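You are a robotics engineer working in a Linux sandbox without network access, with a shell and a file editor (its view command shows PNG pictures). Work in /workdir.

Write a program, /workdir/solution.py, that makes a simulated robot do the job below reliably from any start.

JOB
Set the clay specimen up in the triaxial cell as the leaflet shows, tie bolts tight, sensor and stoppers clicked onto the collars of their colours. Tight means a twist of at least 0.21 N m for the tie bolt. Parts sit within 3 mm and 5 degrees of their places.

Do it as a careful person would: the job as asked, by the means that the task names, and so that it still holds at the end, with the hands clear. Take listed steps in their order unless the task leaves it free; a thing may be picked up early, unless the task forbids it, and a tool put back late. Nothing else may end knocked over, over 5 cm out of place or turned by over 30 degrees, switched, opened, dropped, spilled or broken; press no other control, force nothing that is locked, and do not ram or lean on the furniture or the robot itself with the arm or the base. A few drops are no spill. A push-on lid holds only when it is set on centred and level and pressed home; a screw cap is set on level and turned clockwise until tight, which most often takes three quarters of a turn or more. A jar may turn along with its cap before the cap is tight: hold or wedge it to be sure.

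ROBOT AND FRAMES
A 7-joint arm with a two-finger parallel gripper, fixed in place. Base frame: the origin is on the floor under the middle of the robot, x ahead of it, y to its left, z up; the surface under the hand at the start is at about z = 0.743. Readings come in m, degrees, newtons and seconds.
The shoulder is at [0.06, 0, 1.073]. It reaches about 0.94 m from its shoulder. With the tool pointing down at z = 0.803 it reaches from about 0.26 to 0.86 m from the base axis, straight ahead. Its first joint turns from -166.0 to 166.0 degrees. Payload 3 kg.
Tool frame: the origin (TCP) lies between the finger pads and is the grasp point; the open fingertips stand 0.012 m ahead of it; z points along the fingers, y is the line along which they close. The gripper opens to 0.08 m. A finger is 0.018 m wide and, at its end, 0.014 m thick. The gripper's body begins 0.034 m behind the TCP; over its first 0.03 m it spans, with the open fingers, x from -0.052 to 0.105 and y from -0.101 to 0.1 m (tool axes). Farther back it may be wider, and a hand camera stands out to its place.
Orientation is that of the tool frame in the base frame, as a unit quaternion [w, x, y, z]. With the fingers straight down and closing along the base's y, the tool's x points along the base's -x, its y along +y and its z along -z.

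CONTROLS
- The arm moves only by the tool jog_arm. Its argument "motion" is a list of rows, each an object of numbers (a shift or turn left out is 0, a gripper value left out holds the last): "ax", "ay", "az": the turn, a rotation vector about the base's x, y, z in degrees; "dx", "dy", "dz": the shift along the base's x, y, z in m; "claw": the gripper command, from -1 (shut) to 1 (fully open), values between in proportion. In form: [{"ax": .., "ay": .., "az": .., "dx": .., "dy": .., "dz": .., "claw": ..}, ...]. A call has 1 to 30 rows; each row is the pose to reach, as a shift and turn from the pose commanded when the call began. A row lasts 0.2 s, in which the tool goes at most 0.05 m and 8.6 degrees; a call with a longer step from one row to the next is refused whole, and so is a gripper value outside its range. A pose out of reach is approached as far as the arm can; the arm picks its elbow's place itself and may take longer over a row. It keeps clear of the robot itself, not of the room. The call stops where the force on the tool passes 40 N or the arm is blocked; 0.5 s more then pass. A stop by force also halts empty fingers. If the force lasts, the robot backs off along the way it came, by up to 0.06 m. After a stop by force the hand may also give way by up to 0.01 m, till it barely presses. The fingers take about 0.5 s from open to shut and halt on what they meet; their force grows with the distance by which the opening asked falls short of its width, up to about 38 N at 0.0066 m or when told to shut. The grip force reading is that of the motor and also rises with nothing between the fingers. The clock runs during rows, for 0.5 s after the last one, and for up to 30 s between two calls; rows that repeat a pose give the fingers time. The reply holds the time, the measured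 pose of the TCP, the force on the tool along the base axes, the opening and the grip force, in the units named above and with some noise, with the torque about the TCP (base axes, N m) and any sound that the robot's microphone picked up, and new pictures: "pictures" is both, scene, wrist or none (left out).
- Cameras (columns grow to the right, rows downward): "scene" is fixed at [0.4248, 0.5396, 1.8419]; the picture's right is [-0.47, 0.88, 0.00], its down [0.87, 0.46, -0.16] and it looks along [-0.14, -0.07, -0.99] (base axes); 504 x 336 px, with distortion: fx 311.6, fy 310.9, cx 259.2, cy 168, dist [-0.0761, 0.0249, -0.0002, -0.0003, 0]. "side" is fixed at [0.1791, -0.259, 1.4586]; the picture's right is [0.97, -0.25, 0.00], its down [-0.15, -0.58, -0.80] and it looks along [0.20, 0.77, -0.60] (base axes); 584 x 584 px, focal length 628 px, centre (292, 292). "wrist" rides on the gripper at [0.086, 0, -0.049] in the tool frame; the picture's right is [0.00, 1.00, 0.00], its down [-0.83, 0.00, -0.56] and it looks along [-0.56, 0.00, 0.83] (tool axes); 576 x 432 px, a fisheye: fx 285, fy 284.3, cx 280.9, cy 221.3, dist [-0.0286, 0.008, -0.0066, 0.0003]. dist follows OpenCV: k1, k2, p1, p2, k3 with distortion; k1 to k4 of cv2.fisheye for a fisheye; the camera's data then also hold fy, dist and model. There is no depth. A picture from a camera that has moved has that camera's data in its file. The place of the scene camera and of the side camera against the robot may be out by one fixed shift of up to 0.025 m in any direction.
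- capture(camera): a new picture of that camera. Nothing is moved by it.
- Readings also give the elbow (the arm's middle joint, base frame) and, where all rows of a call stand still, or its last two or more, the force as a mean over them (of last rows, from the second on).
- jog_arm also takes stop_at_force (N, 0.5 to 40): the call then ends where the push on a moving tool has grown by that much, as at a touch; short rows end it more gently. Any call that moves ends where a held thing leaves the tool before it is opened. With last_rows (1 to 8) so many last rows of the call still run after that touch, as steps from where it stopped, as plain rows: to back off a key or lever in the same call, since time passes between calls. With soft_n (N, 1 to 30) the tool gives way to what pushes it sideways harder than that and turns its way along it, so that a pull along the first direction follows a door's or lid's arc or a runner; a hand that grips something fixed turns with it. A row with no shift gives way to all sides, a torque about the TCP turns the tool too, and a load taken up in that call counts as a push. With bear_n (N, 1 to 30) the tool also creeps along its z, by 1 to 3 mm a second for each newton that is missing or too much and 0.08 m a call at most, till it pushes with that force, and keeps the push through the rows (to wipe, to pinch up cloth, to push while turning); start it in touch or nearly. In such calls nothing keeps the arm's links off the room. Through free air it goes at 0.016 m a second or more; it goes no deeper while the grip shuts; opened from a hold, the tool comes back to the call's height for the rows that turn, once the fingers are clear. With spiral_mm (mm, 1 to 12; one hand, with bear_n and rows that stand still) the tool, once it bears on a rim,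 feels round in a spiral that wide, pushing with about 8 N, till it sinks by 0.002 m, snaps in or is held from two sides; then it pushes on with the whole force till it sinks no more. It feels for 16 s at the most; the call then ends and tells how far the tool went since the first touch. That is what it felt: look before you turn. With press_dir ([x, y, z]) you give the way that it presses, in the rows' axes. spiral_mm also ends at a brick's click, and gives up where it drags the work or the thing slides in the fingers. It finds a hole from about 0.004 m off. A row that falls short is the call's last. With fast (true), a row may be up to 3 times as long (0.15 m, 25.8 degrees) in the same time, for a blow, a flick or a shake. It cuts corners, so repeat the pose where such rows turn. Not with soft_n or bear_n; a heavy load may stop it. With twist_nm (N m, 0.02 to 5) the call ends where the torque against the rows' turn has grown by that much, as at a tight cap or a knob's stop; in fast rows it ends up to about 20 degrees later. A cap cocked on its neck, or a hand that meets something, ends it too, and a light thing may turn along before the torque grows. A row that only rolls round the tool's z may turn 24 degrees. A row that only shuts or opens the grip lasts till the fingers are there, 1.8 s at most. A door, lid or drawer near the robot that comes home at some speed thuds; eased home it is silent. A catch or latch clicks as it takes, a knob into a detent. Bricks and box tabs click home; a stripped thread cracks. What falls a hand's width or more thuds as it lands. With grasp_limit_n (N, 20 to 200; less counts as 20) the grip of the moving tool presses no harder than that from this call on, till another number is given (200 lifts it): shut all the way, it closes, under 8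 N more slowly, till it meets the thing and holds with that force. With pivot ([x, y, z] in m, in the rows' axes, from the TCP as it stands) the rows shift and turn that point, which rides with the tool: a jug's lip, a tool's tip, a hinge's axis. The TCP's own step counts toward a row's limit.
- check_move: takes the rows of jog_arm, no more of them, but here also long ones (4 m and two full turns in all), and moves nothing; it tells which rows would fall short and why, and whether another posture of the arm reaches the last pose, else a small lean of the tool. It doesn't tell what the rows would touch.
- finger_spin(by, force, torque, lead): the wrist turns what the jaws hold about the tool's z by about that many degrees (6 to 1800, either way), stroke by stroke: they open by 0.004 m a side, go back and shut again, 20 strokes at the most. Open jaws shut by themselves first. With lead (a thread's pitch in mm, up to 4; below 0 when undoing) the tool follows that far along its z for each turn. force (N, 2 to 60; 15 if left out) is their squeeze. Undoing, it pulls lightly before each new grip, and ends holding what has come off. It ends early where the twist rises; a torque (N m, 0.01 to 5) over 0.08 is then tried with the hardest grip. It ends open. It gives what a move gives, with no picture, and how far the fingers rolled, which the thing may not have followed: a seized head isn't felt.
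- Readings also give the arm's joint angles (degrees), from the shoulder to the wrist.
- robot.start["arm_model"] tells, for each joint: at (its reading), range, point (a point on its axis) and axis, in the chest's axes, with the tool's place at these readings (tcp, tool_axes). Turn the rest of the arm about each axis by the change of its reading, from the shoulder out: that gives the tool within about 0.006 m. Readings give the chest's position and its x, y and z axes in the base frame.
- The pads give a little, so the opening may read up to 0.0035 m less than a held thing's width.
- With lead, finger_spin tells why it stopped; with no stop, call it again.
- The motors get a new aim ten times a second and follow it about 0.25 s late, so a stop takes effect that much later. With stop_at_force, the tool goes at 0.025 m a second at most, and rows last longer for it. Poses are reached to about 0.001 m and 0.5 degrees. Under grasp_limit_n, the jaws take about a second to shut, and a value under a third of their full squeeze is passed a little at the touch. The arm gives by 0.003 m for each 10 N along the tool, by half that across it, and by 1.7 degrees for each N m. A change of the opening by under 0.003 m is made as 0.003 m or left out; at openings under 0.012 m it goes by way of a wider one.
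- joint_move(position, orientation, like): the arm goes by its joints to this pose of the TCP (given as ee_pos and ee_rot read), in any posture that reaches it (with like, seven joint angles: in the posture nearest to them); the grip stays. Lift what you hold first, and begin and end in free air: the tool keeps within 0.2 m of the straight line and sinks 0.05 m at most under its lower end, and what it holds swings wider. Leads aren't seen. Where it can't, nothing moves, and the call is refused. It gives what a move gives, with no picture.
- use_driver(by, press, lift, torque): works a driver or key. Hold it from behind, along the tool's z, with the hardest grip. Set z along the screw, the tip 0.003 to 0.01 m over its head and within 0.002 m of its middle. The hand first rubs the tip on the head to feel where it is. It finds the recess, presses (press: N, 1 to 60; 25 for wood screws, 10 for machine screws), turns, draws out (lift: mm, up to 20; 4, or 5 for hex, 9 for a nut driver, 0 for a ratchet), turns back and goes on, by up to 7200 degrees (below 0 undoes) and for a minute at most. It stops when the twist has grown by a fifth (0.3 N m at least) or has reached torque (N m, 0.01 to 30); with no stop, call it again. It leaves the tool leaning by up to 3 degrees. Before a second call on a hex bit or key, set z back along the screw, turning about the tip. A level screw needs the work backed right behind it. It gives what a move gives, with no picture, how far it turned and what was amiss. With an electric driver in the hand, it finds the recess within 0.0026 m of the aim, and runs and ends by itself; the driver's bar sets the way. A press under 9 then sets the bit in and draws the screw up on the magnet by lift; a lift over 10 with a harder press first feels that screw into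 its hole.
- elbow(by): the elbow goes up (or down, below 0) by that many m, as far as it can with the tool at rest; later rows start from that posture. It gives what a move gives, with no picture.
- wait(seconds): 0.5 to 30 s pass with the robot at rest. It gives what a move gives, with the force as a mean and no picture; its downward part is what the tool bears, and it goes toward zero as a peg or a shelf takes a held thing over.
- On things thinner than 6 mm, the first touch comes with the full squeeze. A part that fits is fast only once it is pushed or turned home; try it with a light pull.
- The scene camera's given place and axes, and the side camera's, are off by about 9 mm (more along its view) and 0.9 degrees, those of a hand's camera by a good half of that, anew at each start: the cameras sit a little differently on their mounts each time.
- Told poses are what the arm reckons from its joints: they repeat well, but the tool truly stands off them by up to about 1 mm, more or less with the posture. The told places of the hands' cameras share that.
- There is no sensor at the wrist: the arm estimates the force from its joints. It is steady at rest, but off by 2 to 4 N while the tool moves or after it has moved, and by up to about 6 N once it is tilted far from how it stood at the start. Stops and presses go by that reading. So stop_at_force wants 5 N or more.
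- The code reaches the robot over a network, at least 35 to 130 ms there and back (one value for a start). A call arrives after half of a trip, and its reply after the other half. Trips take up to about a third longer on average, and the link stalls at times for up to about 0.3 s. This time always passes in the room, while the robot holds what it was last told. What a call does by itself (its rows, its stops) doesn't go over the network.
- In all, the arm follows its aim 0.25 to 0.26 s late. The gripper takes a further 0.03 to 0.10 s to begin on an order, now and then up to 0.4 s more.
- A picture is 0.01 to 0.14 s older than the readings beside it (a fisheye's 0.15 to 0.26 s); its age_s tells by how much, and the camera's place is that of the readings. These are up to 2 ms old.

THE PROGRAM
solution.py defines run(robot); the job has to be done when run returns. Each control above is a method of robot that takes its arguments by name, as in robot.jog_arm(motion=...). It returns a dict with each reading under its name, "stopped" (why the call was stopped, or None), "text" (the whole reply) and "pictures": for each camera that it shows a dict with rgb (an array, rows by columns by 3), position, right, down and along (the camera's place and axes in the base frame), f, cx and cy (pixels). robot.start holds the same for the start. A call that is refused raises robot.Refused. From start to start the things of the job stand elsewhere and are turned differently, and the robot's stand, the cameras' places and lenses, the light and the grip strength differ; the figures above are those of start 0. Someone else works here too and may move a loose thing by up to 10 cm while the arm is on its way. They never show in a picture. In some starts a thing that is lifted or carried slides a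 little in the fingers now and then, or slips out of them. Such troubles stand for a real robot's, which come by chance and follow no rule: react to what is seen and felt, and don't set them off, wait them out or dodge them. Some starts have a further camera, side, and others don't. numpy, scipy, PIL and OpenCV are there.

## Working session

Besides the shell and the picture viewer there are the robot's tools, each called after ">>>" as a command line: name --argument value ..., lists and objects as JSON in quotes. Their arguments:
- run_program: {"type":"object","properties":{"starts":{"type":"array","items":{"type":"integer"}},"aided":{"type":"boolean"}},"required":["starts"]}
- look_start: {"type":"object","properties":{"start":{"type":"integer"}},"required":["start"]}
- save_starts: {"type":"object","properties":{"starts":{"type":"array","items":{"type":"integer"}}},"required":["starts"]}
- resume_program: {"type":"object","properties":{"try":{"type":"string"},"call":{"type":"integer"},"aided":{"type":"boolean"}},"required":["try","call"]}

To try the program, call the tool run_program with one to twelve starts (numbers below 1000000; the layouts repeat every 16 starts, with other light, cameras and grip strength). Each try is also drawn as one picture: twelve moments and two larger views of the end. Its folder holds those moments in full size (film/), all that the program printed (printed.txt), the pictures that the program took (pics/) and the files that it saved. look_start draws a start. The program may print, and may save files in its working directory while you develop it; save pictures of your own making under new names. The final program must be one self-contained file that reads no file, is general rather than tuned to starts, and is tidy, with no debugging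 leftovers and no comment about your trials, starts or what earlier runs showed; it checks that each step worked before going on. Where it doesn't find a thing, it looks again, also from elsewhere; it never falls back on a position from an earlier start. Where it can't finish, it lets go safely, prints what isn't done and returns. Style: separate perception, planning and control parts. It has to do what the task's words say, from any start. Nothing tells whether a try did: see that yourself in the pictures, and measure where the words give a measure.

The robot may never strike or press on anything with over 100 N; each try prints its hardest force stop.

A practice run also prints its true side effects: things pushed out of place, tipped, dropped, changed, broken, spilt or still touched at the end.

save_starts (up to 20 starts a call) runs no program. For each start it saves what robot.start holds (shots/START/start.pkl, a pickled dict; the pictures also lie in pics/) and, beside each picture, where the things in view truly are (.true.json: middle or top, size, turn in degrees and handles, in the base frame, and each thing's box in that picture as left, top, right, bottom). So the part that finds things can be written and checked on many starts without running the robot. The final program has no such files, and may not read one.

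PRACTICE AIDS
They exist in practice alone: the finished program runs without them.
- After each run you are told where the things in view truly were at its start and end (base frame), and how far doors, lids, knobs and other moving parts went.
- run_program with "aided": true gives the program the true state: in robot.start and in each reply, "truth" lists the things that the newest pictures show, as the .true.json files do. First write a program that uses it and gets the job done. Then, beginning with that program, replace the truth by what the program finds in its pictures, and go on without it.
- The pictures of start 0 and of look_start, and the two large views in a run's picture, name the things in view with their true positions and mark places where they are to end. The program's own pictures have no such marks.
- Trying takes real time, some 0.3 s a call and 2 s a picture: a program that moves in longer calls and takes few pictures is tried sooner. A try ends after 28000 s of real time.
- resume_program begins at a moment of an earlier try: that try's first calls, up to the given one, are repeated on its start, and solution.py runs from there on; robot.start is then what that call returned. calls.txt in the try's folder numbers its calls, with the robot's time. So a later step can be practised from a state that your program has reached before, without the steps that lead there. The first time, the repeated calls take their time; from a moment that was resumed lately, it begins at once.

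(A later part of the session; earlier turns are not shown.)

```bash
cd /workdir && cat src/i_job.py
```

```text
# ======================================================================================
# The job
# ======================================================================================

# Where the survey looks, in the cell base's frame: x, y, and the hand's yaw and pitch.
SURVEY = [(0, -0.03, 90, -22), (0, -0.05, 190, -3), (-0.2, -0.05, 160, -5), (-0.4, -0.03, 90, -15),
          (-0.2, -0.03, 90, -15), (0.2, -0.03, 90, -15), (0.4, -0.03, 90, -15), (0.15, -0.05, 20, -5)]
TIGHT_ENOUGH = 0.25  # N m
TORQUES = (0.1, TIGHT_ENOUGH, 0.38)  # the tie bolts are drawn up in rounds, so that the head stays level
TOUCH = 7  # N
FIRM_PUSH = 32  # N
MOST_TRIES = 8


class Job:
    """The leaflet's steps, each checked before the next."""

    def __init__(self, robot):
        self.arm = Arm(robot)
        self.scene = Scene(self.arm.tool, robot.start["pictures"]["wrist"])
        self.planner = Planner(robot.start, self.scene)
        self.torques = dict.fromkeys(self.scene.kinds["bolts"], 0.0)
        self.in_doubt = False  # whether something has happened that may have upset the cell

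    # ---- moving

    def room(self, gap=None):
        return self.planner.room(gap or self.arm.gap, self.scene.held, self.scene.grip)

    def check(self, arrived=True):
        """Makes sure that the last move ran through, and that the load is still there."""
        scene, part = self.scene, self.scene.held
        if part and not fills(part, scene.grip, self.arm.gap):
            scene.release(self.arm.tool @ scene.grip)
            scene.lose(part)
            raise Failure(f"the {part.name} slipped out of the fingers")
        if not arrived:
            raise Failure(f"the arm was stopped: {self.arm.stopped}")

    def back_off(self):
        """Takes the hand into free air."""
        start = self.arm.stance
        end = self.planner.way_out(start, self.room())
        if end is not start:
            self.check(self.arm.line(end.tool if end else raised(start.tool, 0.06), 0.06))

    def swing(self, joints):
        """Goes to a posture by the joints or, where the robot refuses that, feels its way along the same path."""
        start, tool_pose = self.arm.stance.joints, self.planner.arm.tool_pose
        try:
            return self.arm.swing(tool_pose(joints), joints)
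        except Failure:
            path = np.linspace(start, joints, int(np.abs(joints - start).max() / 10) + 2)[1:]
            return all(self.arm.line(tool_pose(posture), stop_at_force=10) for posture in path)

    def travel(self, stance, gap=None):
        """Goes to the stance, or to where the straight way to it begins."""
        self.back_off()
        if gap is not None and abs(gap - self.arm.gap) > 2 * MM:
            self.arm.set_gap(gap)
            self.back_off()
        room = self.room()
        end = self.planner.way_out(stance, room)
        if end is None:
            raise Failure("the hand has no way in")
        for joints in self.planner.route(self.arm.stance, end, room):
            self.check(self.swing(joints))

    # ---- looking

    def view(self):
        return self.scene.view(self.arm.picture(), self.arm.tool, self.arm.gap)

    def look(self):
        view = self.view()
        self.check()
        if self.scene.held:
            self.scene.measure_grip(view)
        return view

    def look_at(self, point, yaws, pitch, away, hidden_by=()):
        """Views of the point with the hand turned to each of the yaws, as far as the arm can."""
        gap, views = None if self.scene.held else WIDE_OPEN, []
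        for yaw in yaws:
            stance = self.planner.viewpoint(point, yaw, pitch, away, self.room(gap), hidden_by)
            if stance:
                self.travel(stance, gap)
                views.append(self.look())
        return views

    def give_up_on(self, things):
        """Backs off from things that are not where they were taken to be."""
        self.back_off()
        for thing in things:
            self.scene.lose(thing)
        raise Failure(f"the {things[0].name} had left its place")

    def watch(self, views):
        """Makes sure that nothing in view has been moved."""
        for view in views:
            gone = self.scene.missing(view)
            if gone:
                self.give_up_on(gone)

    def sight_base(self):
        """The base's rough pose from the fixed camera, with the arm turned aside if it is in the way."""
        found, joints = [], self.arm.stance.joints
        for swing in (0, -35, 35):
            if swing:
                aside = joints + swing * np.eye(7)[0]
                self.travel(Stance(self.planner.arm.tool_pose(aside), aside))
            found.append(find_base(View(self.arm.picture("scene")), self.scene.bench))
            if found[-1][0] > self.scene.base.sure:
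                break
        return at_height(max(found, key=lambda result: result[0])[1], self.scene.bench)

    def survey(self):
        """Views of the whole bench, from which the large things on it are found."""
        scene, views = self.scene, []
        base = scene.base.last_seen if scene.base.pose is None else scene.base.pose
        rough = self.sight_base() if base is None else base
        for x, y, yaw, pitch in SURVEY:
            views += self.look_at(apply(rough, (x, y, 0)), [heading(rough[:3, 0]) + yaw], pitch, 0.42)
        if views and base is None:
            scene.calibrate(views)
        if views and scene.base.pose is not None:
            scene.find_furnishings(views)
        if scene.lost and not (views and scene.lost[0] in scene.parts):
            raise Failure(f"the {scene.lost[0].name} was not found")
        return views

    def views_round(self, thing, views):
        """Close views of a lost thing's last place: some of the given ones, or new ones that are added to those."""
        point = np.r_[apply(thing.last_seen, thing.shape.middle)[:2], self.scene.bench + 0.02]
        others = [(shape, T) for shape, T in self.scene.known() if shape.gap_to(apply(inverse(T), [point])) > 0.01]
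        near = [view for view in best_views(views, point, 4)
                if view.pixel_size(point) < 1.2 * MM and view.shows(point[None], others)]
        if len(near) < 3:
            near = self.look_at(point, self.planner.arm.bearing(point) + np.array([90, 30, -30, -90]), -5, 0.25, others)
            views += near
        return near

    def look_closer(self, views, radius, need=1.0):
        """Looks for each lost thing round its last place, the large things first."""
        scene = self.scene
        for thing in scene.lost:
            if thing.last_seen is not None and (thing not in scene.parts or scene.lost[0] in scene.parts):
                near = self.views_round(thing, views)
                if near:
                    scene.search(thing, near, radius, need if thing in scene.parts else 1.0)

    def find_lost(self):
        """Looks for what is lost, near by at first and then everywhere; each find gets a second look."""
        scene, views = self.scene, []
        parts = [thing for thing in scene.lost if thing in scene.parts]
        self.look_closer(views, 0.2, CLEAR)
        for part in parts:
            if part.pose is not None and flat_distance(part.pose, part.last_seen) > 0.1:
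                scene.lose(part)
                self.look_closer([], 0.04, CLEAR)
        if scene.lost:
            views += self.survey()
        for _ in range(2):
            scene.guess(views)
            self.look_closer(views, 0.02)
        if scene.lost:
            raise Failure(f"the {scene.lost[0].name} was not found")

    def look_at_base(self, point, turns, away, hidden_by=()):
        return self.look_at(point, heading(self.scene.base.pose[:3, 1]) + np.array(turns), 0, away, hidden_by)

    def study_base(self):
        """Measures the base from near by, and reads its collars."""
        point = apply(self.scene.base.pose, (0, -0.01, 0.03))
        views = self.look_at_base(point, (0, 100), 0.38) + self.look_at_base(point, (60, 0, -60), 0.2)
        self.watch(views)
        if not self.scene.calibrate(views):
            raise Failure("the cell base could not be measured")
        self.scene.read_collars(views)

    def inspect(self, part):
        """Looks from two sides whether a part sits on its seat."""
        views = self.look_at_base(held_point(part, part.pose), (-45, 45), 0.18)
        self.scene.follow_base(views, 0.5 * MM)
        self.scene.check_seat(part, views)
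        return part.seated

    def check_cell(self):
        """Inspects the parts that rest loosely on the cell, from the top down to one that still sits right."""
        if self.scene.held:
            self.put_down()
        for part in reversed(self.scene.before(self.scene.kinds["plugs"][0])):
            if part.seated and (part.shape is BOLT or self.inspect(part)):
                break
        self.in_doubt = False

    # ---- handling

    def reach_for(self, part, grasp, views):
        """Brings the open fingers round a part, measuring it on the way."""
        for reach in (6 * MM, 2 * MM):
            views = views + [self.look()]
            if not self.scene.confirm(part, views, views[-1:], reach):
                self.give_up_on([part])
            self.watch(views[-1:])
            self.check(self.arm.line(self.planner.grasp_pose(part, grasp), stop_at_force=10))

    def pick(self, part, stance, grasp, views):
        note("pick", part.name, None, grasp, stance.joints.round())
        grip, lift = inverse(stance.tool) @ part.pose, self.scene.lift(part, part.carrier)
        self.travel(stance, span(part, grip) + PLAY)
        self.reach_for(part, grasp, views)
        self.arm.shut(part.squeeze)
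        note("gap", part.name, None, self.arm.gap, self.arm.reply["gripper_force"])
        if not fills(part, grip, self.arm.gap):
            self.arm.set_gap(span(part, grip) + PLAY)
            self.give_up_on([part])
        self.scene.take(part, self.view(), self.arm.gap)
        self.check(self.arm.line(raised(self.arm.tool, lift), 0.04))

    def fetch(self, due):
        """Takes the part that is due, or one that has to make room, after a look at all round it."""
        part, stance, grasp = self.planner.next_pick(due)
        point, others = held_point(part, part.pose), self.scene.known(part)
        self.watch(self.look_at(point, [grasp.yaw], 0, 0.26, others))
        sides = (-90, 90) if part.shape in (BOLT, PISTON, BALL) else ()  # too slim for one view to tell their distance
        self.pick(part, stance, grasp, self.look_at(point, grasp.yaw + np.array(sides), 0, 0.14, others))

    def let_go(self, place, carrier=None):
        self.arm.set_gap(span(self.scene.held, self.scene.grip) + PLAY)
        self.scene.release(place, carrier)

    def aim(self, place, view=None):
        """The tool's pose that brings the held part to a place, by a fresh look at it."""
        view = view or self.look()
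        return place @ inverse(view.tool @ self.scene.grip) @ self.arm.tool

    def hover(self, stance, place, rise):
        """Brings the held part over its place; tells whether it still sits in the fingers as was planned."""
        planned = raised(stance.tool, rise)
        self.travel(Stance(planned, self.planner.arm.follow(planned, stance.joints)))
        for height in (rise + 3 * MM, rise - 3 * MM):
            view = self.look()
            self.watch([view])
            goal = self.aim(raised(place, height), view)
            if flat_distance(goal, planned) > 9 * MM or angle_between(goal[:3, 2], planned[:3, 2]) > 5:
                note("slid", self.scene.held.name, None, flat_distance(goal, planned), angle_between(goal[:3, 2], planned[:3, 2]))
                return False
            self.check(self.arm.line(goal, 0.05))
        return True

    @contextlib.contextmanager
    def or_lift_out(self):
        """If what is done within fails, the hand goes back up to where it stands now."""
        height = self.arm.tool[2, 3] + 3 * MM
        try:
            yield
        except Failure:
            self.arm.line(at_height(self.arm.tool, height + self.arm.give), 0.04)
            raise

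    def touch_down(self, goal):
        """Goes over a pose and down to it; tells how far over it the held part touches."""
        arm = self.arm
        arm.line(at_height(goal, arm.tool[2, 3]))
        if distance(goal, arm.tool) < 0.06 or arm.line(raised(goal, 15 * MM), 0.02, stop_at_force=TOUCH):
            arm.line(raised(goal, -MM), 0.008, stop_at_force=TOUCH)
        self.check()
        note("down", self.scene.held.name, None, ((arm.tool[:3, 3] - goal[:3, 3]) / MM).round(1), bool(arm.stopped), arm.reply["ft_force"])
        return arm.tool[2, 3] - goal[2, 3]

    def feel_in(self, trials, lip, lift=5 * MM):
        """Lowers the hand to one pose after another till its load sinks in; gives that pose."""
        for trial in trials:
            if self.touch_down(trial) < lip:
                return trial
            self.check(self.arm.line(raised(self.arm.tool, lift), 0.04))
        raise Failure(f"the {self.scene.held.name} did not go down")

    def lower(self, place, lip):
        """Lowers the held part to its place; gives the tool's pose there."""
        def trials():
            yield self.aim(place)
            goal = self.aim(place)
            yield from (shifted(goal, aside) for aside in sidesteps(goal))

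        return self.feel_in(trials(), lip)

    def lower_bolt(self, place):
        """Feels the held bolt's tip into the head's lug, and through that into the base's."""
        goal, knob = self.aim(place), held_point(self.scene.held, place)
        swung = [turned_about(goal, knob, aligning(UP, knob - place[:3, 3] - 2 * aside)) for aside in sidesteps(goal)]
        entry = self.feel_in([raised(trial, LUG_TO_LUG) for trial in swung], 5 * MM)
        return self.feel_in([shifted(entry, aside - LUG_TO_LUG * UP) for aside in sidesteps(goal)],
                            self.scene.held.lip * MM, LUG_TO_LUG)

    def press(self, goal):
        """Pushes the held part on through a tight fit; each push makes up for the arm's give."""
        for _ in range(6):
            if self.arm.tool[2, 3] - goal[2, 3] > 0.4 * MM:
                self.arm.line(at_height(self.arm.tool, goal[2, 3] - 0.5 * MM), 0.012, stop_at_force=FIRM_PUSH)
                note("press", self.scene.held.name, None, ((self.arm.tool[:3, 3] - goal[:3, 3]) / MM).round(1), self.arm.reply["ft_force"])

    def click(self, goal):
        """Pushes the held plug onto its nipple till it is heard to snap on."""
        for _ in range(8):
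            if not self.arm.heard_click and self.arm.push < FIRM_PUSH:
                self.arm.line(raised(self.arm.tool, -3 * MM), 0.008, stop_at_force=FIRM_PUSH)
                note("click", self.scene.held.name, None, ((self.arm.tool[:3, 3] - goal[:3, 3]) / MM).round(1), self.arm.reply["ft_force"], self.arm.reply.get("heard"))
        if not self.arm.heard_click:
            raise Failure(f"the {self.scene.held.name} did not click on")
        self.arm.line(raised(self.arm.tool, self.arm.give))

    def put_down(self):
        """Puts the held part back in the holder, or on a free spot of the bench."""
        scene, part = self.scene, self.scene.held
        for _ in range(3):
            nesting = self.planner.nesting(part, scene.grip)
            plan, carrier = (nesting, scene.holder) if nesting else (self.planner.parking(part, scene.grip), None)
            note("park", part.name, None, plan and plan[1][:3, 3].round(3), plan and plan[0].joints.round())
            if plan and self.hover(*plan, scene.lift(part, carrier)):
                with self.or_lift_out():
                    self.lower(plan[1], 5 * MM)
                self.let_go(plan[1], carrier)
                if is_lying(part.pose):  # it may roll a little
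                    self.back_off()
                    scene.lose(part)
                return
        raise Failure(f"there is no place to put the {part.name} down")

    # ---- the steps

    def set_in(self, part):
        """Brings a part to its seat, or first to a place where it is better to take."""
        if self.scene.held is None:
            self.fetch(part)
        self.look()
        plan = self.scene.held is part and self.planner.seating(part, self.scene.grip)
        note("set", part.name, None, plan and plan[0].joints.round())
        if not plan:
            self.put_down()
        elif self.hover(*plan, part.rise * MM):
            self.seat(part, plan[1])

    def seat(self, part, place):
        with self.or_lift_out():
            goal = self.lower_bolt(place) if part.shape is BOLT else self.lower(place, part.lip * MM)
            if part in self.scene.kinds["plugs"]:
                self.click(goal)
            elif part.shape is PISTON:
                self.press(goal)
        self.let_go(place, self.scene.base)
        if not self.inspect(part):
            raise Failure(f"the {part.name} does not sit right")
        self.in_doubt = part is self.scene.parts[-1]

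    def tighten(self, bolt, torque):
        """Screws a tie bolt down till it takes the torque."""
        plan = self.planner.screwing(bolt)
        self.travel(plan, bolt.width * MM + PLAY)
        self.scene.gauge_bolt(bolt, self.look())
        drag = 0.0  # of a bolt that binds on its way down
        for _ in range(8):
            R = aligning(self.arm.tool[:3, 2], plan.tool[:3, 2]) @ self.arm.tool[:3, :3]
            goal = pose(held_point(bolt, bolt.pose) - bolt.depth * MM * R[:, 2], R)
            self.check(self.arm.line(goal, stop_at_force=10))
            taken = self.arm.screw(min(torque + drag, TORQUES[-1]), 60 if self.torques[bolt] else 20)
            self.arm.set_gap(bolt.width * MM + PLAY)
            note("spin", bolt.name, None, taken, torque)
            down = self.scene.gauge_bolt(bolt, self.look()) > THREAD - 1.8 * MM
            if down and (taken or self.torques[bolt] >= TIGHT_ENOUGH):
                self.torques[bolt] = torque
                return
            drag += 0.05 * taken
        raise Failure(f"the {bolt.name} did not come tight")

    def steps_left(self):
        """What remains to be done, in order, as (words, action)."""
        steps = []
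        if any(part.seat is None for part in self.scene.parts):
            steps.append(("find the parts", self.study_base))
        if self.in_doubt:
            steps.append(("check the cell", self.check_cell))
        for kind, parts in self.scene.kinds.items():
            steps += [(f"set the {part.name} in", functools.partial(self.set_in, part))
                      for part in parts if not part.seated]
            if kind == "bolts":
                steps += [(f"tighten {bolt.name} to {torque} N m", functools.partial(self.tighten, bolt, torque))
                          for torque in TORQUES for bolt in parts if self.torques[bolt] < torque]
        return steps

    def do(self):
        tries, setbacks = collections.Counter(), collections.Counter()
        while steps := self.steps_left():
            words, action = steps[0]
            if tries[words, len(steps)] == MOST_TRIES:
                raise Failure(f"{MOST_TRIES} tries to {words} failed")
            self.planner.variety = max(setbacks[words], tries[words, len(steps)] - 2)
            tries[words, len(steps)] += 1
            note("step", words, None, _dump(self))
            try:
                self.find_lost()
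                action()
            except Failure as failure:
                setbacks[words] += 1
                self.in_doubt = True
                print(f"Setback while trying to {words}: {failure}.")
                note("setback", words, None, str(failure))

    def clear_away(self):
        """Leaves the hand empty and well clear of the work."""
        if self.scene.held:
            self.put_down()
        self.back_off()
        if self.scene.base.pose is not None:
            self.look_at_base(self.scene.base.pose[:3, 3], [0], 0.5)


def run(robot):
    job = Job(robot)
    for stage in (job.do, job.clear_away):
        try:
            stage()
        except Failure as failure:
            print(f"Gave up: {failure}.")
    left = [words for words, _ in job.steps_left()]
    print(f"Not done: {'; '.join(left)}." if left else "The cell is set up.")
```

```bash
cd /workdir && cat src/d_view.py src/e_fit.py
```

```text
# ======================================================================================
# Perception
# ======================================================================================

FAINT_EDGE = 0.04  # a relative change of colour per pixel that the grain can make too
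OPPONENTS = np.array([[0.58, 0.58, 0.58], [1.2, -1.2, 0], [0.7, 0.7, -1.4]], np.float32).T  # hue counts more


def sample(image, pixels):
    """Bilinear samples of an image at any array of pixels; zero outside of it."""
    flat = np.asarray(pixels, np.float32).reshape(-1, 2)
    width = 1024
    padded = np.vstack([flat, np.zeros((width - len(flat) % width, 2), np.float32)])
    values = cv2.remap(image, padded.reshape(-1, width, 2), None, cv2.INTER_LINEAR)
    return values.reshape((-1,) + image.shape[2:])[:len(flat)].reshape(pixels.shape[:-1] + image.shape[2:])


def ramp(value, low, high):
    return np.clip((value - low) / (high - low), 0, 1)


def edge_directions(rgb):
    """For each pixel the doubled angle of its edge as a vector, near zero where no edge is."""
    image = np.log(cv2.GaussianBlur(rgb, (0, 0), 0.6) + 20) @ OPPONENTS
    gx, gy = (cv2.Sobel(image, cv2.CV_32F, *order, scale=1 / 8) for order in ((1, 0), (0, 1)))
    xx, yy, xy = (cv2.GaussianBlur(g.sum(2), (0, 0), 1.0) for g in (gx * gx, gy * gy, gx * gy))
    return np.dstack([xx - yy, 2 * xy]) / (xx + yy + 2 * np.median(xx + yy))[..., None]


def doubled(normals):
    """Directions in a picture with their angles doubled, so that opposite ones are alike."""
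    x, y = normals[..., 0], normals[..., 1]
    return np.stack([x * x - y * y, 2 * x * y], -1)


def colour_maps(rgb, valid):
    """For each colour of the parts, how much each pixel looks like it (0 to 1)."""
    usual = np.median(rgb[valid > 0], axis=0)
    r, g, b = np.moveaxis(np.log(rgb + 4) - 0.5 * np.log(usual / usual.mean()), 2, 0)
    light = rgb.mean(2) / usual.mean()
    maps = {
        "blue": ramp(b - r, 0.25, 0.6) * ramp(b - g, 0.05, 0.2),
        "red": ramp(r - g, 0.45, 0.65) * ramp(g - b, 0.6, 0.4),
        "clay": ramp(r - g, 0.1, 0.22) * ramp(r - g, 0.65, 0.52) * ramp(g - b, -0.06, 0.04) * ramp(light, 1.05, 0.85),
        "brass": np.maximum(ramp(g - b, 0.25, 0.42) * ramp(r - g, -0.05, 0.1), ramp(light, 1.4, 1.7)),
        "black": ramp(light, 0.85, 0.65) * ramp(np.abs(r - b + 0.04), 0.35, 0.2),
        "glint": ramp(cv2.dilate(cv2.morphologyEx(light, cv2.MORPH_TOPHAT, np.ones((7, 7))), None), 0.25, 0.5),
    }
    return {name: (value * valid).astype(np.float32) for name, value in maps.items()}


def is_hidden(points, eye, things):
    """Which points have one of the things, given as (shape, pose), between them and the eye."""
    hidden = np.zeros(len(points), bool)
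    rays = unit(points - eye)
    for shape, T in things:
        near = np.linalg.norm(np.cross(rays, apply(T, shape.middle) - eye), axis=1) < shape.radius + MM
        if near.any() and not shape.clear:
            back = inverse(T)
            hidden[near] |= shape.hides(apply(back, points[near]), apply(back, eye), MM)
    return hidden


class View:
    """A picture with its camera. `cover` lists what hides a share of it, as (shape, pose)."""

    def __init__(self, picture):
        axes = np.array([picture["right"], picture["down"], picture["along"]], float).T
        self.told = pose(picture["position"], Rotation.from_matrix(axes).as_matrix())
        self.pose = self.told
        self.focal = np.array([picture["f"], picture.get("fy", picture["f"])])
        self.centre = np.array([picture["cx"], picture["cy"]])
        self.lens = np.array(picture.get("dist", np.zeros(5)), float)
        self.fisheye = picture.get("model") == "fisheye"
        self.tool, self.cover = None, []
        rgb = np.asarray(picture["rgb"], np.float32)
        self.rgb = cv2.GaussianBlur(rgb, (0, 0), 0.7)
        self.valid = self.lit_area(rgb)
        self.edges = edge_directions(self.rgb) * self.valid[..., None]
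        self.colours = colour_maps(self.rgb, self.valid)

    def lit_area(self, rgb):
        """1 where the lens draws the room, 0 in the black corners and at the border."""
        labels, _ = ndimage.label(cv2.blur(rgb.max(2), (5, 5)) < 12)
        corners = labels[[0, 0, -1, -1], [0, -1, 0, -1]]
        lit = ~np.isin(labels, corners[corners > 0])
        return ndimage.binary_erosion(lit, iterations=8).astype(np.float32)

    @property
    def eye(self):
        return self.pose[:3, 3]

    def carried_to(self, tool, hidden_by):
        """The view as if the tool had stood elsewhere, with all that hides things moved along."""
        view, move = copy.copy(self), tool @ inverse(self.tool)
        view.tool, view.pose = tool, move @ self.pose
        view.cover = [(shape, move @ T) for shape, T in self.cover + hidden_by]
        return view

    def pixels(self, local):
        """Pixels of points given in the camera's axes."""
        x, y, z, k = local[..., 0], local[..., 1], local[..., 2], self.lens
        r = np.hypot(x, y) + 1e-9
        if self.fisheye:
            angle = np.minimum(np.arctan2(r, z), 1.5)
            t = angle * angle
            scale = angle * (1 + t * (k[0] + t * (k[1] + t * (k[2] + t * k[3])))) / r
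        else:
            z = np.maximum(z, 0.4 * r)
            t = (r / z) ** 2
            scale = (1 + t * (k[0] + t * (k[1] + t * k[4]))) / z
        return local[..., :2] * scale[..., None] * self.focal + self.centre

    def project(self, points):
        return self.pixels(apply(inverse(self.pose), points))

    def shows(self, points, hidden_by=()):
        """Which points lie in the picture with nothing in front of them."""
        inside = sample(self.valid, self.project(points)) > 0.99
        return inside & ~is_hidden(points, self.eye, list(self.cover) + list(hidden_by))

    def pixel_size(self, point):
        return float(np.linalg.norm(point - self.eye) / self.focal[0])

    def normals(self, points, tangents):
        """The pixels of edge points, and the directions across the edge there."""
        pixels = self.project(points)
        along = unit(self.project(points + 1e-4 * tangents) - pixels)
        return pixels, np.stack([along[..., 1], -along[..., 0]], -1)

    def nearest_edges(self, pixels, normals, reach):
        """How far along each normal the likeliest edge lies, and its weight from 0 to 1."""
        steps = np.arange(-np.ceil(2 * reach) - 1.5, np.ceil(2 * reach) + 1.6, 0.5)
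        along = np.stack([-normals[:, 1], normals[:, 0]], -1)
        across = pixels[:, None] + steps[:, None] * normals[:, None]
        profile = np.mean([sample(self.rgb, across + t * along[:, None]) for t in (-1.5, 0, 1.5)], axis=0)
        slope = np.linalg.norm((profile[:, 2:] - profile[:, :-2]) @ OPPONENTS, axis=2)
        slope /= profile.mean((1, 2))[:, None] + 20
        before, here, after = slope[:, :-2], slope[:, 1:-1], slope[:, 2:]
        merit = ((here >= before) & (here > after)) * np.sqrt(here) * here ** 2 / (here ** 2 + FAINT_EDGE ** 2)
        merit *= np.exp(-0.5 * (steps[2:-2] / reach) ** 2)
        best = np.arange(len(pixels)), merit.argmax(1)
        curve = np.minimum(before[best] - 2 * here[best] + after[best], -1e-9)
        offsets = steps[2:-2][best[1]] + np.clip(0.25 * (before[best] - after[best]) / curve, -0.5, 0.5)
        return offsets, (merit[best] > 0) * here[best] ** 2 / (here[best] ** 2 + FAINT_EDGE ** 2)


class EdgeMatch:
    """A shape's outline in one view, tied to the edges found near it."""

    def __init__(self, view, shape, T, reach, hidden_by=()):
        spacing = 2.5 * view.pixel_size(T[:3, 3])
        points, tangents = shape.outline(apply(inverse(T), view.eye), spacing)
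        seen = view.shows(apply(T, points), hidden_by) | (shape is OPEN_PADS)
        self.view, self.points = view, points[seen]
        pixels, self.normals = view.normals(apply(T, self.points), tangents[seen] @ T[:3, :3].T)
        self.offsets, self.weights = view.nearest_edges(pixels, self.normals, reach)
        self.found = pixels + self.offsets[:, None] * self.normals

    def errors(self, T):
        return ((self.view.project(apply(T, self.points)) - self.found) * self.normals).sum(1)


def robust_solve(errors, values, weights, slack, scale):
    """Gauss-Newton steps on pixel errors, outliers set aside; slack bounds each value loosely."""
    base = errors(values)
    J = np.array([errors(values + 0.02 * e) - base for e in np.eye(len(values))]).T / 0.02
    prior = np.diag(1 / np.square(slack))
    step = np.zeros(len(values))
    for _ in range(4):
        w = weights / (1 + ((base + J @ step) / scale) ** 2) ** 2
        step = -np.linalg.solve(J.T @ (J * w[:, None]) + prior, J.T @ (w * base) + prior @ values)
    return values + step


def nudged(T, values, about=None):
    """T shifted by values[:3] (mm) and turned by values[3:] about a point (its origin)."""
    about = T[:3, 3] if about is None else about
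    R = turn(*values[3:6])
    return pose(about + values[:3] * MM - R @ about, R) @ T


FIXED = 1e-4
ON_BENCH = (20, 20, FIXED, FIXED, FIXED, 10)  # slack of a fit: shifts in mm, then turns
LEANING = (5, 5, FIXED, 2, 2, FIXED)
ANY_WAY = (5, 5, 5, 3, 3, 10)
TUMBLED = (10, 10, 10, 15, 15, 15)
NO_MATCH = (0.0, None)  # as (score, pose)


def fit(shape, T, views, slack=ON_BENCH, reaches=(3, 2, 1.5, 1, 1), hidden_by=(), axes=None):
    """The pose near T at which the outline lies on the pictures' edges.

    The slack is given along the axes of the pose `axes`, and the shape turns about its origin.
    """
    axes = pose(T[:3, 3]) if axes is None else axes
    local = inverse(axes) @ T
    values = np.zeros(6)
    for reach in reaches:
        matches = [EdgeMatch(view, shape, axes @ nudged(local, values), reach, hidden_by) for view in views]

        def errors(trial):
            moved = axes @ nudged(local, trial)
            return np.concatenate([match.errors(moved) for match in matches])

        weights = np.concatenate([match.weights for match in matches])
        values = robust_solve(errors, values, weights, slack, reach)
    return axes @ nudged(local, values)


def colour_scores(shape, T, shifts, view):
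    """How well the shape's colours show, for each shift of it."""
    scores = [sample(view.colours[solid.colour], view.project(apply(T, solid.core()) + shifts[:, None])).mean(1)
              for solid in shape.solids if solid.colour]
    return np.mean(scores, axis=0) if scores else np.ones(len(shifts))


def edge_support(shape, T, shifts, view, hidden_by, spacing):
    """How long a stretch of the outline has edges under it, for each shift, and how long a stretch is in view."""
    points, tangents = shape.outline(apply(inverse(T), view.eye), spacing)
    points, tangents = apply(T, points), tangents @ T[:3, :3].T
    seen = view.shows(points, hidden_by)
    if seen.sum() <= 0.25 * len(seen) and seen.sum() * spacing < 80 * view.pixel_size(T[:3, 3]):
        return np.zeros(len(shifts)), 0.0
    points, tangents = points[seen], tangents[seen]
    weights = 1 - (unit(points - view.eye) * tangents).sum(1) ** 2  # foreshortened edges count less
    found = sample(view.edges, view.project(points + shifts[:, None]))
    return np.tensordot(found, weights[:, None] * doubled(view.normals(points, tangents)[1])), weights.sum()


def match_scores(shape, T, shifts, views, hidden_by=(), spacing=4.0):
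    """How well the pictures bear out the shape at T (0 to 1), for each shift of it."""
    edge, colour, total = np.zeros(len(shifts)), np.zeros(len(shifts)), 1e-9
    for view in views:
        found, shown = edge_support(shape, T, shifts, view, hidden_by, spacing * view.pixel_size(T[:3, 3]))
        if shown:
            edge, colour, total = edge + found, colour + shown * colour_scores(shape, T, shifts, view), total + shown
    return edge / total * (0.3 + 0.7 * ramp(colour / total, 0.05, 0.5))


def match_score(shape, T, views, hidden_by=()):
    return float(match_scores(shape, T, np.zeros((1, 3)), views, hidden_by, spacing=2.5)[0])


def steps_about_zero(reach, step):
    return np.arange(-round(reach / step), round(reach / step) + 1) * step


def square_of_shifts(reach, step):
    return grid(steps_about_zero(reach, step), steps_about_zero(reach, step), [0.0])


def best_of(results):
    return max(results, key=lambda result: result[0], default=NO_MATCH)


def best_match(shape, poses, shifts, views, hidden_by=()):
    """The best of the poses under all the shifts, as (score, pose)."""
    results = []
    for T in poses:
        scores = match_scores(shape, T, shifts, views, hidden_by)
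        results.append((float(scores.max()), shifted(T, shifts[scores.argmax()])))
    return best_of(results)


def find_base(view, bench):
    """The cell base in one picture: a blue ring round a steel middle, as (score, pose)."""
    places = grid(np.arange(-1.0, 1.0, 0.006), np.arange(-1.0, 1.0, 0.006), [bench + 30 * MM])
    places = places[(np.linalg.norm(places[:, :2], axis=1) < 1.0) & view.shows(places)]
    spokes = np.array([direction(angle) for angle in range(0, 360, 30)])
    ring, middle = (sample(view.colours["blue"], view.project(places[:, None] + radius * spokes)).mean(1)
                    for radius in (50 * MM, 30 * MM))
    merit, results = ring - middle, []
    for _ in range(3):
        centre = places[merit.argmax()]
        merit[np.linalg.norm(places - centre, axis=1) < 0.05] = -1
        poses = [pose(centre - 30 * MM * UP, turn(z=yaw)) for yaw in range(0, 360, 3)]
        _, T = best_match(BASE, poses, square_of_shifts(0.009, 0.003), [view])
        T = fit(BASE, T, [view], slack=(20, 20, 5, FIXED, FIXED, 10))
        results.append((match_score(BASE, T, [view]), T))
    return best_of(results)


def calibrate(views, base, correction, mount, afresh):
    """How the hand's camera truly sits, and the base's pose, from views of the base and the open fingers."""
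    values = np.r_[np.zeros(6), correction[:3, 3] / MM, turn_vector(correction[:3, :3])]
    slack = (30, 30, 30, FIXED, FIXED, 10, 8, 8, 15, 1, 1, 1)

    def adopt(trial):
        change = pose(trial[6:9] * MM, turn(*trial[9:]))
        for view in views:
            view.pose = view.told @ change
        return change, nudged(base, trial)

    def solve(on_base, on_pads, scale):
        def errors(trial):
            moved = adopt(trial)[1]
            return np.concatenate([match.errors(moved) for match in on_base]
                                  + [match.errors(match.view.told @ inverse(mount)) for match in on_pads])

        weights = np.concatenate([match.weights for match in on_base] + [0.3 * match.weights for match in on_pads])
        return robust_solve(errors, values, weights, slack, scale)

    if afresh:  # the camera may be too far out for the views to agree, so each is first matched by itself
        scores, poses = zip(*(find_moved(BASE, base, [view], 0.03, 4) for view in views))
        ties = [EdgeMatch(view, BASE, T, 2) for view, score, T in zip(views, scores, poses)
                if score > max(scores) - 0.25]
        for scale in (30, 10, 3):
            values = solve(ties, [], scale)
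    for reach in (10, 8, 6) * afresh + (4, 3, 2, 1.5, 1, 1):
        T = adopt(values)[1]
        values = solve([EdgeMatch(view, BASE, T, min(reach, 3)) for view in views],
                       [EdgeMatch(view, OPEN_PADS, view.told @ inverse(mount), reach) for view in views], reach)
    return adopt(values)


def best_views(views, point, count):
    """The views that show the point from nearest by."""
    showing = [view for view in views if view.shows(point[None])[0]]
    return sorted(showing, key=lambda view: view.pixel_size(point))[:count]


def share_shown(shape, T, view, hidden_by):
    points, _ = shape.outline(apply(inverse(T), view.eye), 3 * MM)
    return view.shows(apply(T, points), hidden_by).sum() / max(len(points), 1)


def weighed_score(shape, T, views, hidden_by):
    """The match score, lowered where the views show little of the shape."""
    evidence = sum(share_shown(shape, T, view, hidden_by) for view in views)
    return match_score(shape, T, views, hidden_by) * min(evidence / 2, 1.0)


def candidates(shape, rests, places, views, hidden_by=(), count=4, slack=ON_BENCH):
    """The likeliest poses of a shape that rests at one of the places, as (score, pose), best first.

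    A rest is a pose over a place, with the shape's coloured body above that place.
    """
    coloured = [solid for solid in shape.solids if solid.colour]
    if coloured:
        cores = [apply(rest, coloured[0].core()) for rest in rests]
        probes = np.unique(np.round([core.mean(0) + 0.7 * (core[0] - core.mean(0)) for core in cores], 2), axis=0)
        shown = [sample(view.colours[coloured[0].colour], view.project(places[:, None] + probes[:8])).mean(1)
                 for view in views]
        places = places[np.sort(shown, axis=0)[-min(2, len(views))] > 0.4]
    tiles = np.unique(np.floor(places[:, :2] / 0.06), axis=0, return_inverse=True)[1].ravel()
    rough = []
    for tile in np.unique(tiles):
        here = places[tiles == tile]
        centre = here.mean(0)
        near = best_views(views, centre + 0.03 * UP, 4)
        rough.append(best_match(shape, [shifted(rest, centre) for rest in rests], here - centre, near, hidden_by))
    results, tried = [], []
    for _, T in sorted(rough, key=lambda result: -result[0]):
        place = T[:3, 3] - next(rest for rest in rests if np.allclose(rest[:3, :3], T[:3, :3]))[:3, 3]
        if len(results) < count and all(np.linalg.norm(place - other) > 0.02 for other in tried):
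            tried.append(place)
            near = best_views(views, place + 0.03 * UP, 6) or views
            _, T = best_match(shape, [shifted(rest, place) for rest in rests], square_of_shifts(0.006, 0.0015),
                              near, hidden_by)
            T = fit(shape, T, near, slack, hidden_by=hidden_by, axes=pose(place))
            results.append((weighed_score(shape, T, near, hidden_by), T))
    return sorted(results, key=lambda result: -result[0])


def all_ways(step, most_tilt):
    """Rotations that point the z axis every way."""
    return [turn(z=yaw) @ turn(y=lean) for lean in np.linspace(0, most_tilt, int(most_tilt / step) + 1)
            for yaw in np.arange(0, 360, step / (np.sin(np.radians(lean)) + 1e-6))]


def along_edges(start, length, views):
    """The rotation whose z axis runs along the most edges on its way to a point."""
    ways = np.array(all_ways(2, 180))
    points = start - np.linspace(0.2, 1, 24)[:, None] * length * ways[:, None, :, 2]
    support = 0.0
    for view in views:
        pixels, normals = view.normals(points, ways[:, None, :, 2])
        support += np.sqrt(ramp((sample(cv2.blur(view.edges, (7, 7)), pixels) * doubled(normals)).sum(2).mean(1), 0, 1))
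    return ways[support.argmax()]


def find_tumbled(shape, body, middles, views, hidden_by):
    """The likeliest poses, at any tilt, of a shape whose body has its middle at one of those, as (score, pose)."""
    from_middle, side, results = pose(-body.middle * UP), steps_about_zero(6 * MM, 1.5 * MM), []
    ways = [pose(rotation=R) @ from_middle for R in all_ways(np.clip(np.degrees(5 * MM / body.radius), 9, 18), 90)]
    for _, T in candidates(body, ways, middles, views, count=6, slack=TUMBLED):
        middle = apply(T, body.middle * UP)
        turns = [T[:3, :3] @ turn(x=flip) @ turn(z=yaw)
                 for flip in (0, 180) for yaw in range(0, 120, 5 if shape is HEAD else 120)]
        poses = [pose(middle, R) @ from_middle for R in turns + [along_edges(middle, body.middle[2], views)]]
        _, T = best_match(shape, poses, grid(side, side, side), views, hidden_by)
        T = fit(shape, T, views, TUMBLED, (4, 3, 2, 1.5, 1, 1), hidden_by, pose(middle))
        results.append((weighed_score(shape, T, views, hidden_by), T))
    return results


def find_moved(shape, before, views, reach=0.12, angle=40):
    """A large thing that has been shifted and turned by up to so much, as (score, pose)."""
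    poses = [before @ pose(rotation=turn(z=yaw)) for yaw in steps_about_zero(angle, 2)]
    _, T = best_match(shape, poses, square_of_shifts(reach, 0.003), best_views(views, before[:3, 3], 2) or views)
    T = fit(shape, T, views, reaches=(5, 3, 2, 1.5, 1))
    return match_score(shape, T, views), T


def find_leaflet(views, base):
    """The leaflet on its stand behind the base, as (score, pose)."""
    poses = [base @ pose((0, 0.15, 0), turn(z=yaw)) for yaw in np.arange(-12, 13, 1.5)]
    _, T = best_match(LEAFLET, poses, square_of_shifts(0.25, 0.005), best_views(views, poses[0][:3, 3], 3))
    T = fit(LEAFLET, T, views, reaches=(5, 3, 2, 1.5, 1))
    return match_score(LEAFLET, T, views), T


def find_holder(places, views, hidden_by):
    """The parts holder, from the bolts that stand in it, as (score, pose)."""
    results = []
    for _, bolt in candidates(BOLT, [pose(10 * MM * UP)], places, views, hidden_by, slack=LEANING):
        foot = bolt[:3, 3]
        poses = [pose(foot, turn(z=yaw)) @ pose(-MM * np.array(place))
                 for yaw in range(0, 360, 2) for place in HOLDER_BOLTS]
        near = best_views(views, foot, 3) or views
        _, T = best_match(HOLDER, poses, square_of_shifts(0.002, 0.002), near, hidden_by)
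        T = fit(HOLDER, T, views, hidden_by=hidden_by)
        results.append((match_score(HOLDER, T, near, hidden_by), T))
    return best_of(results)
```

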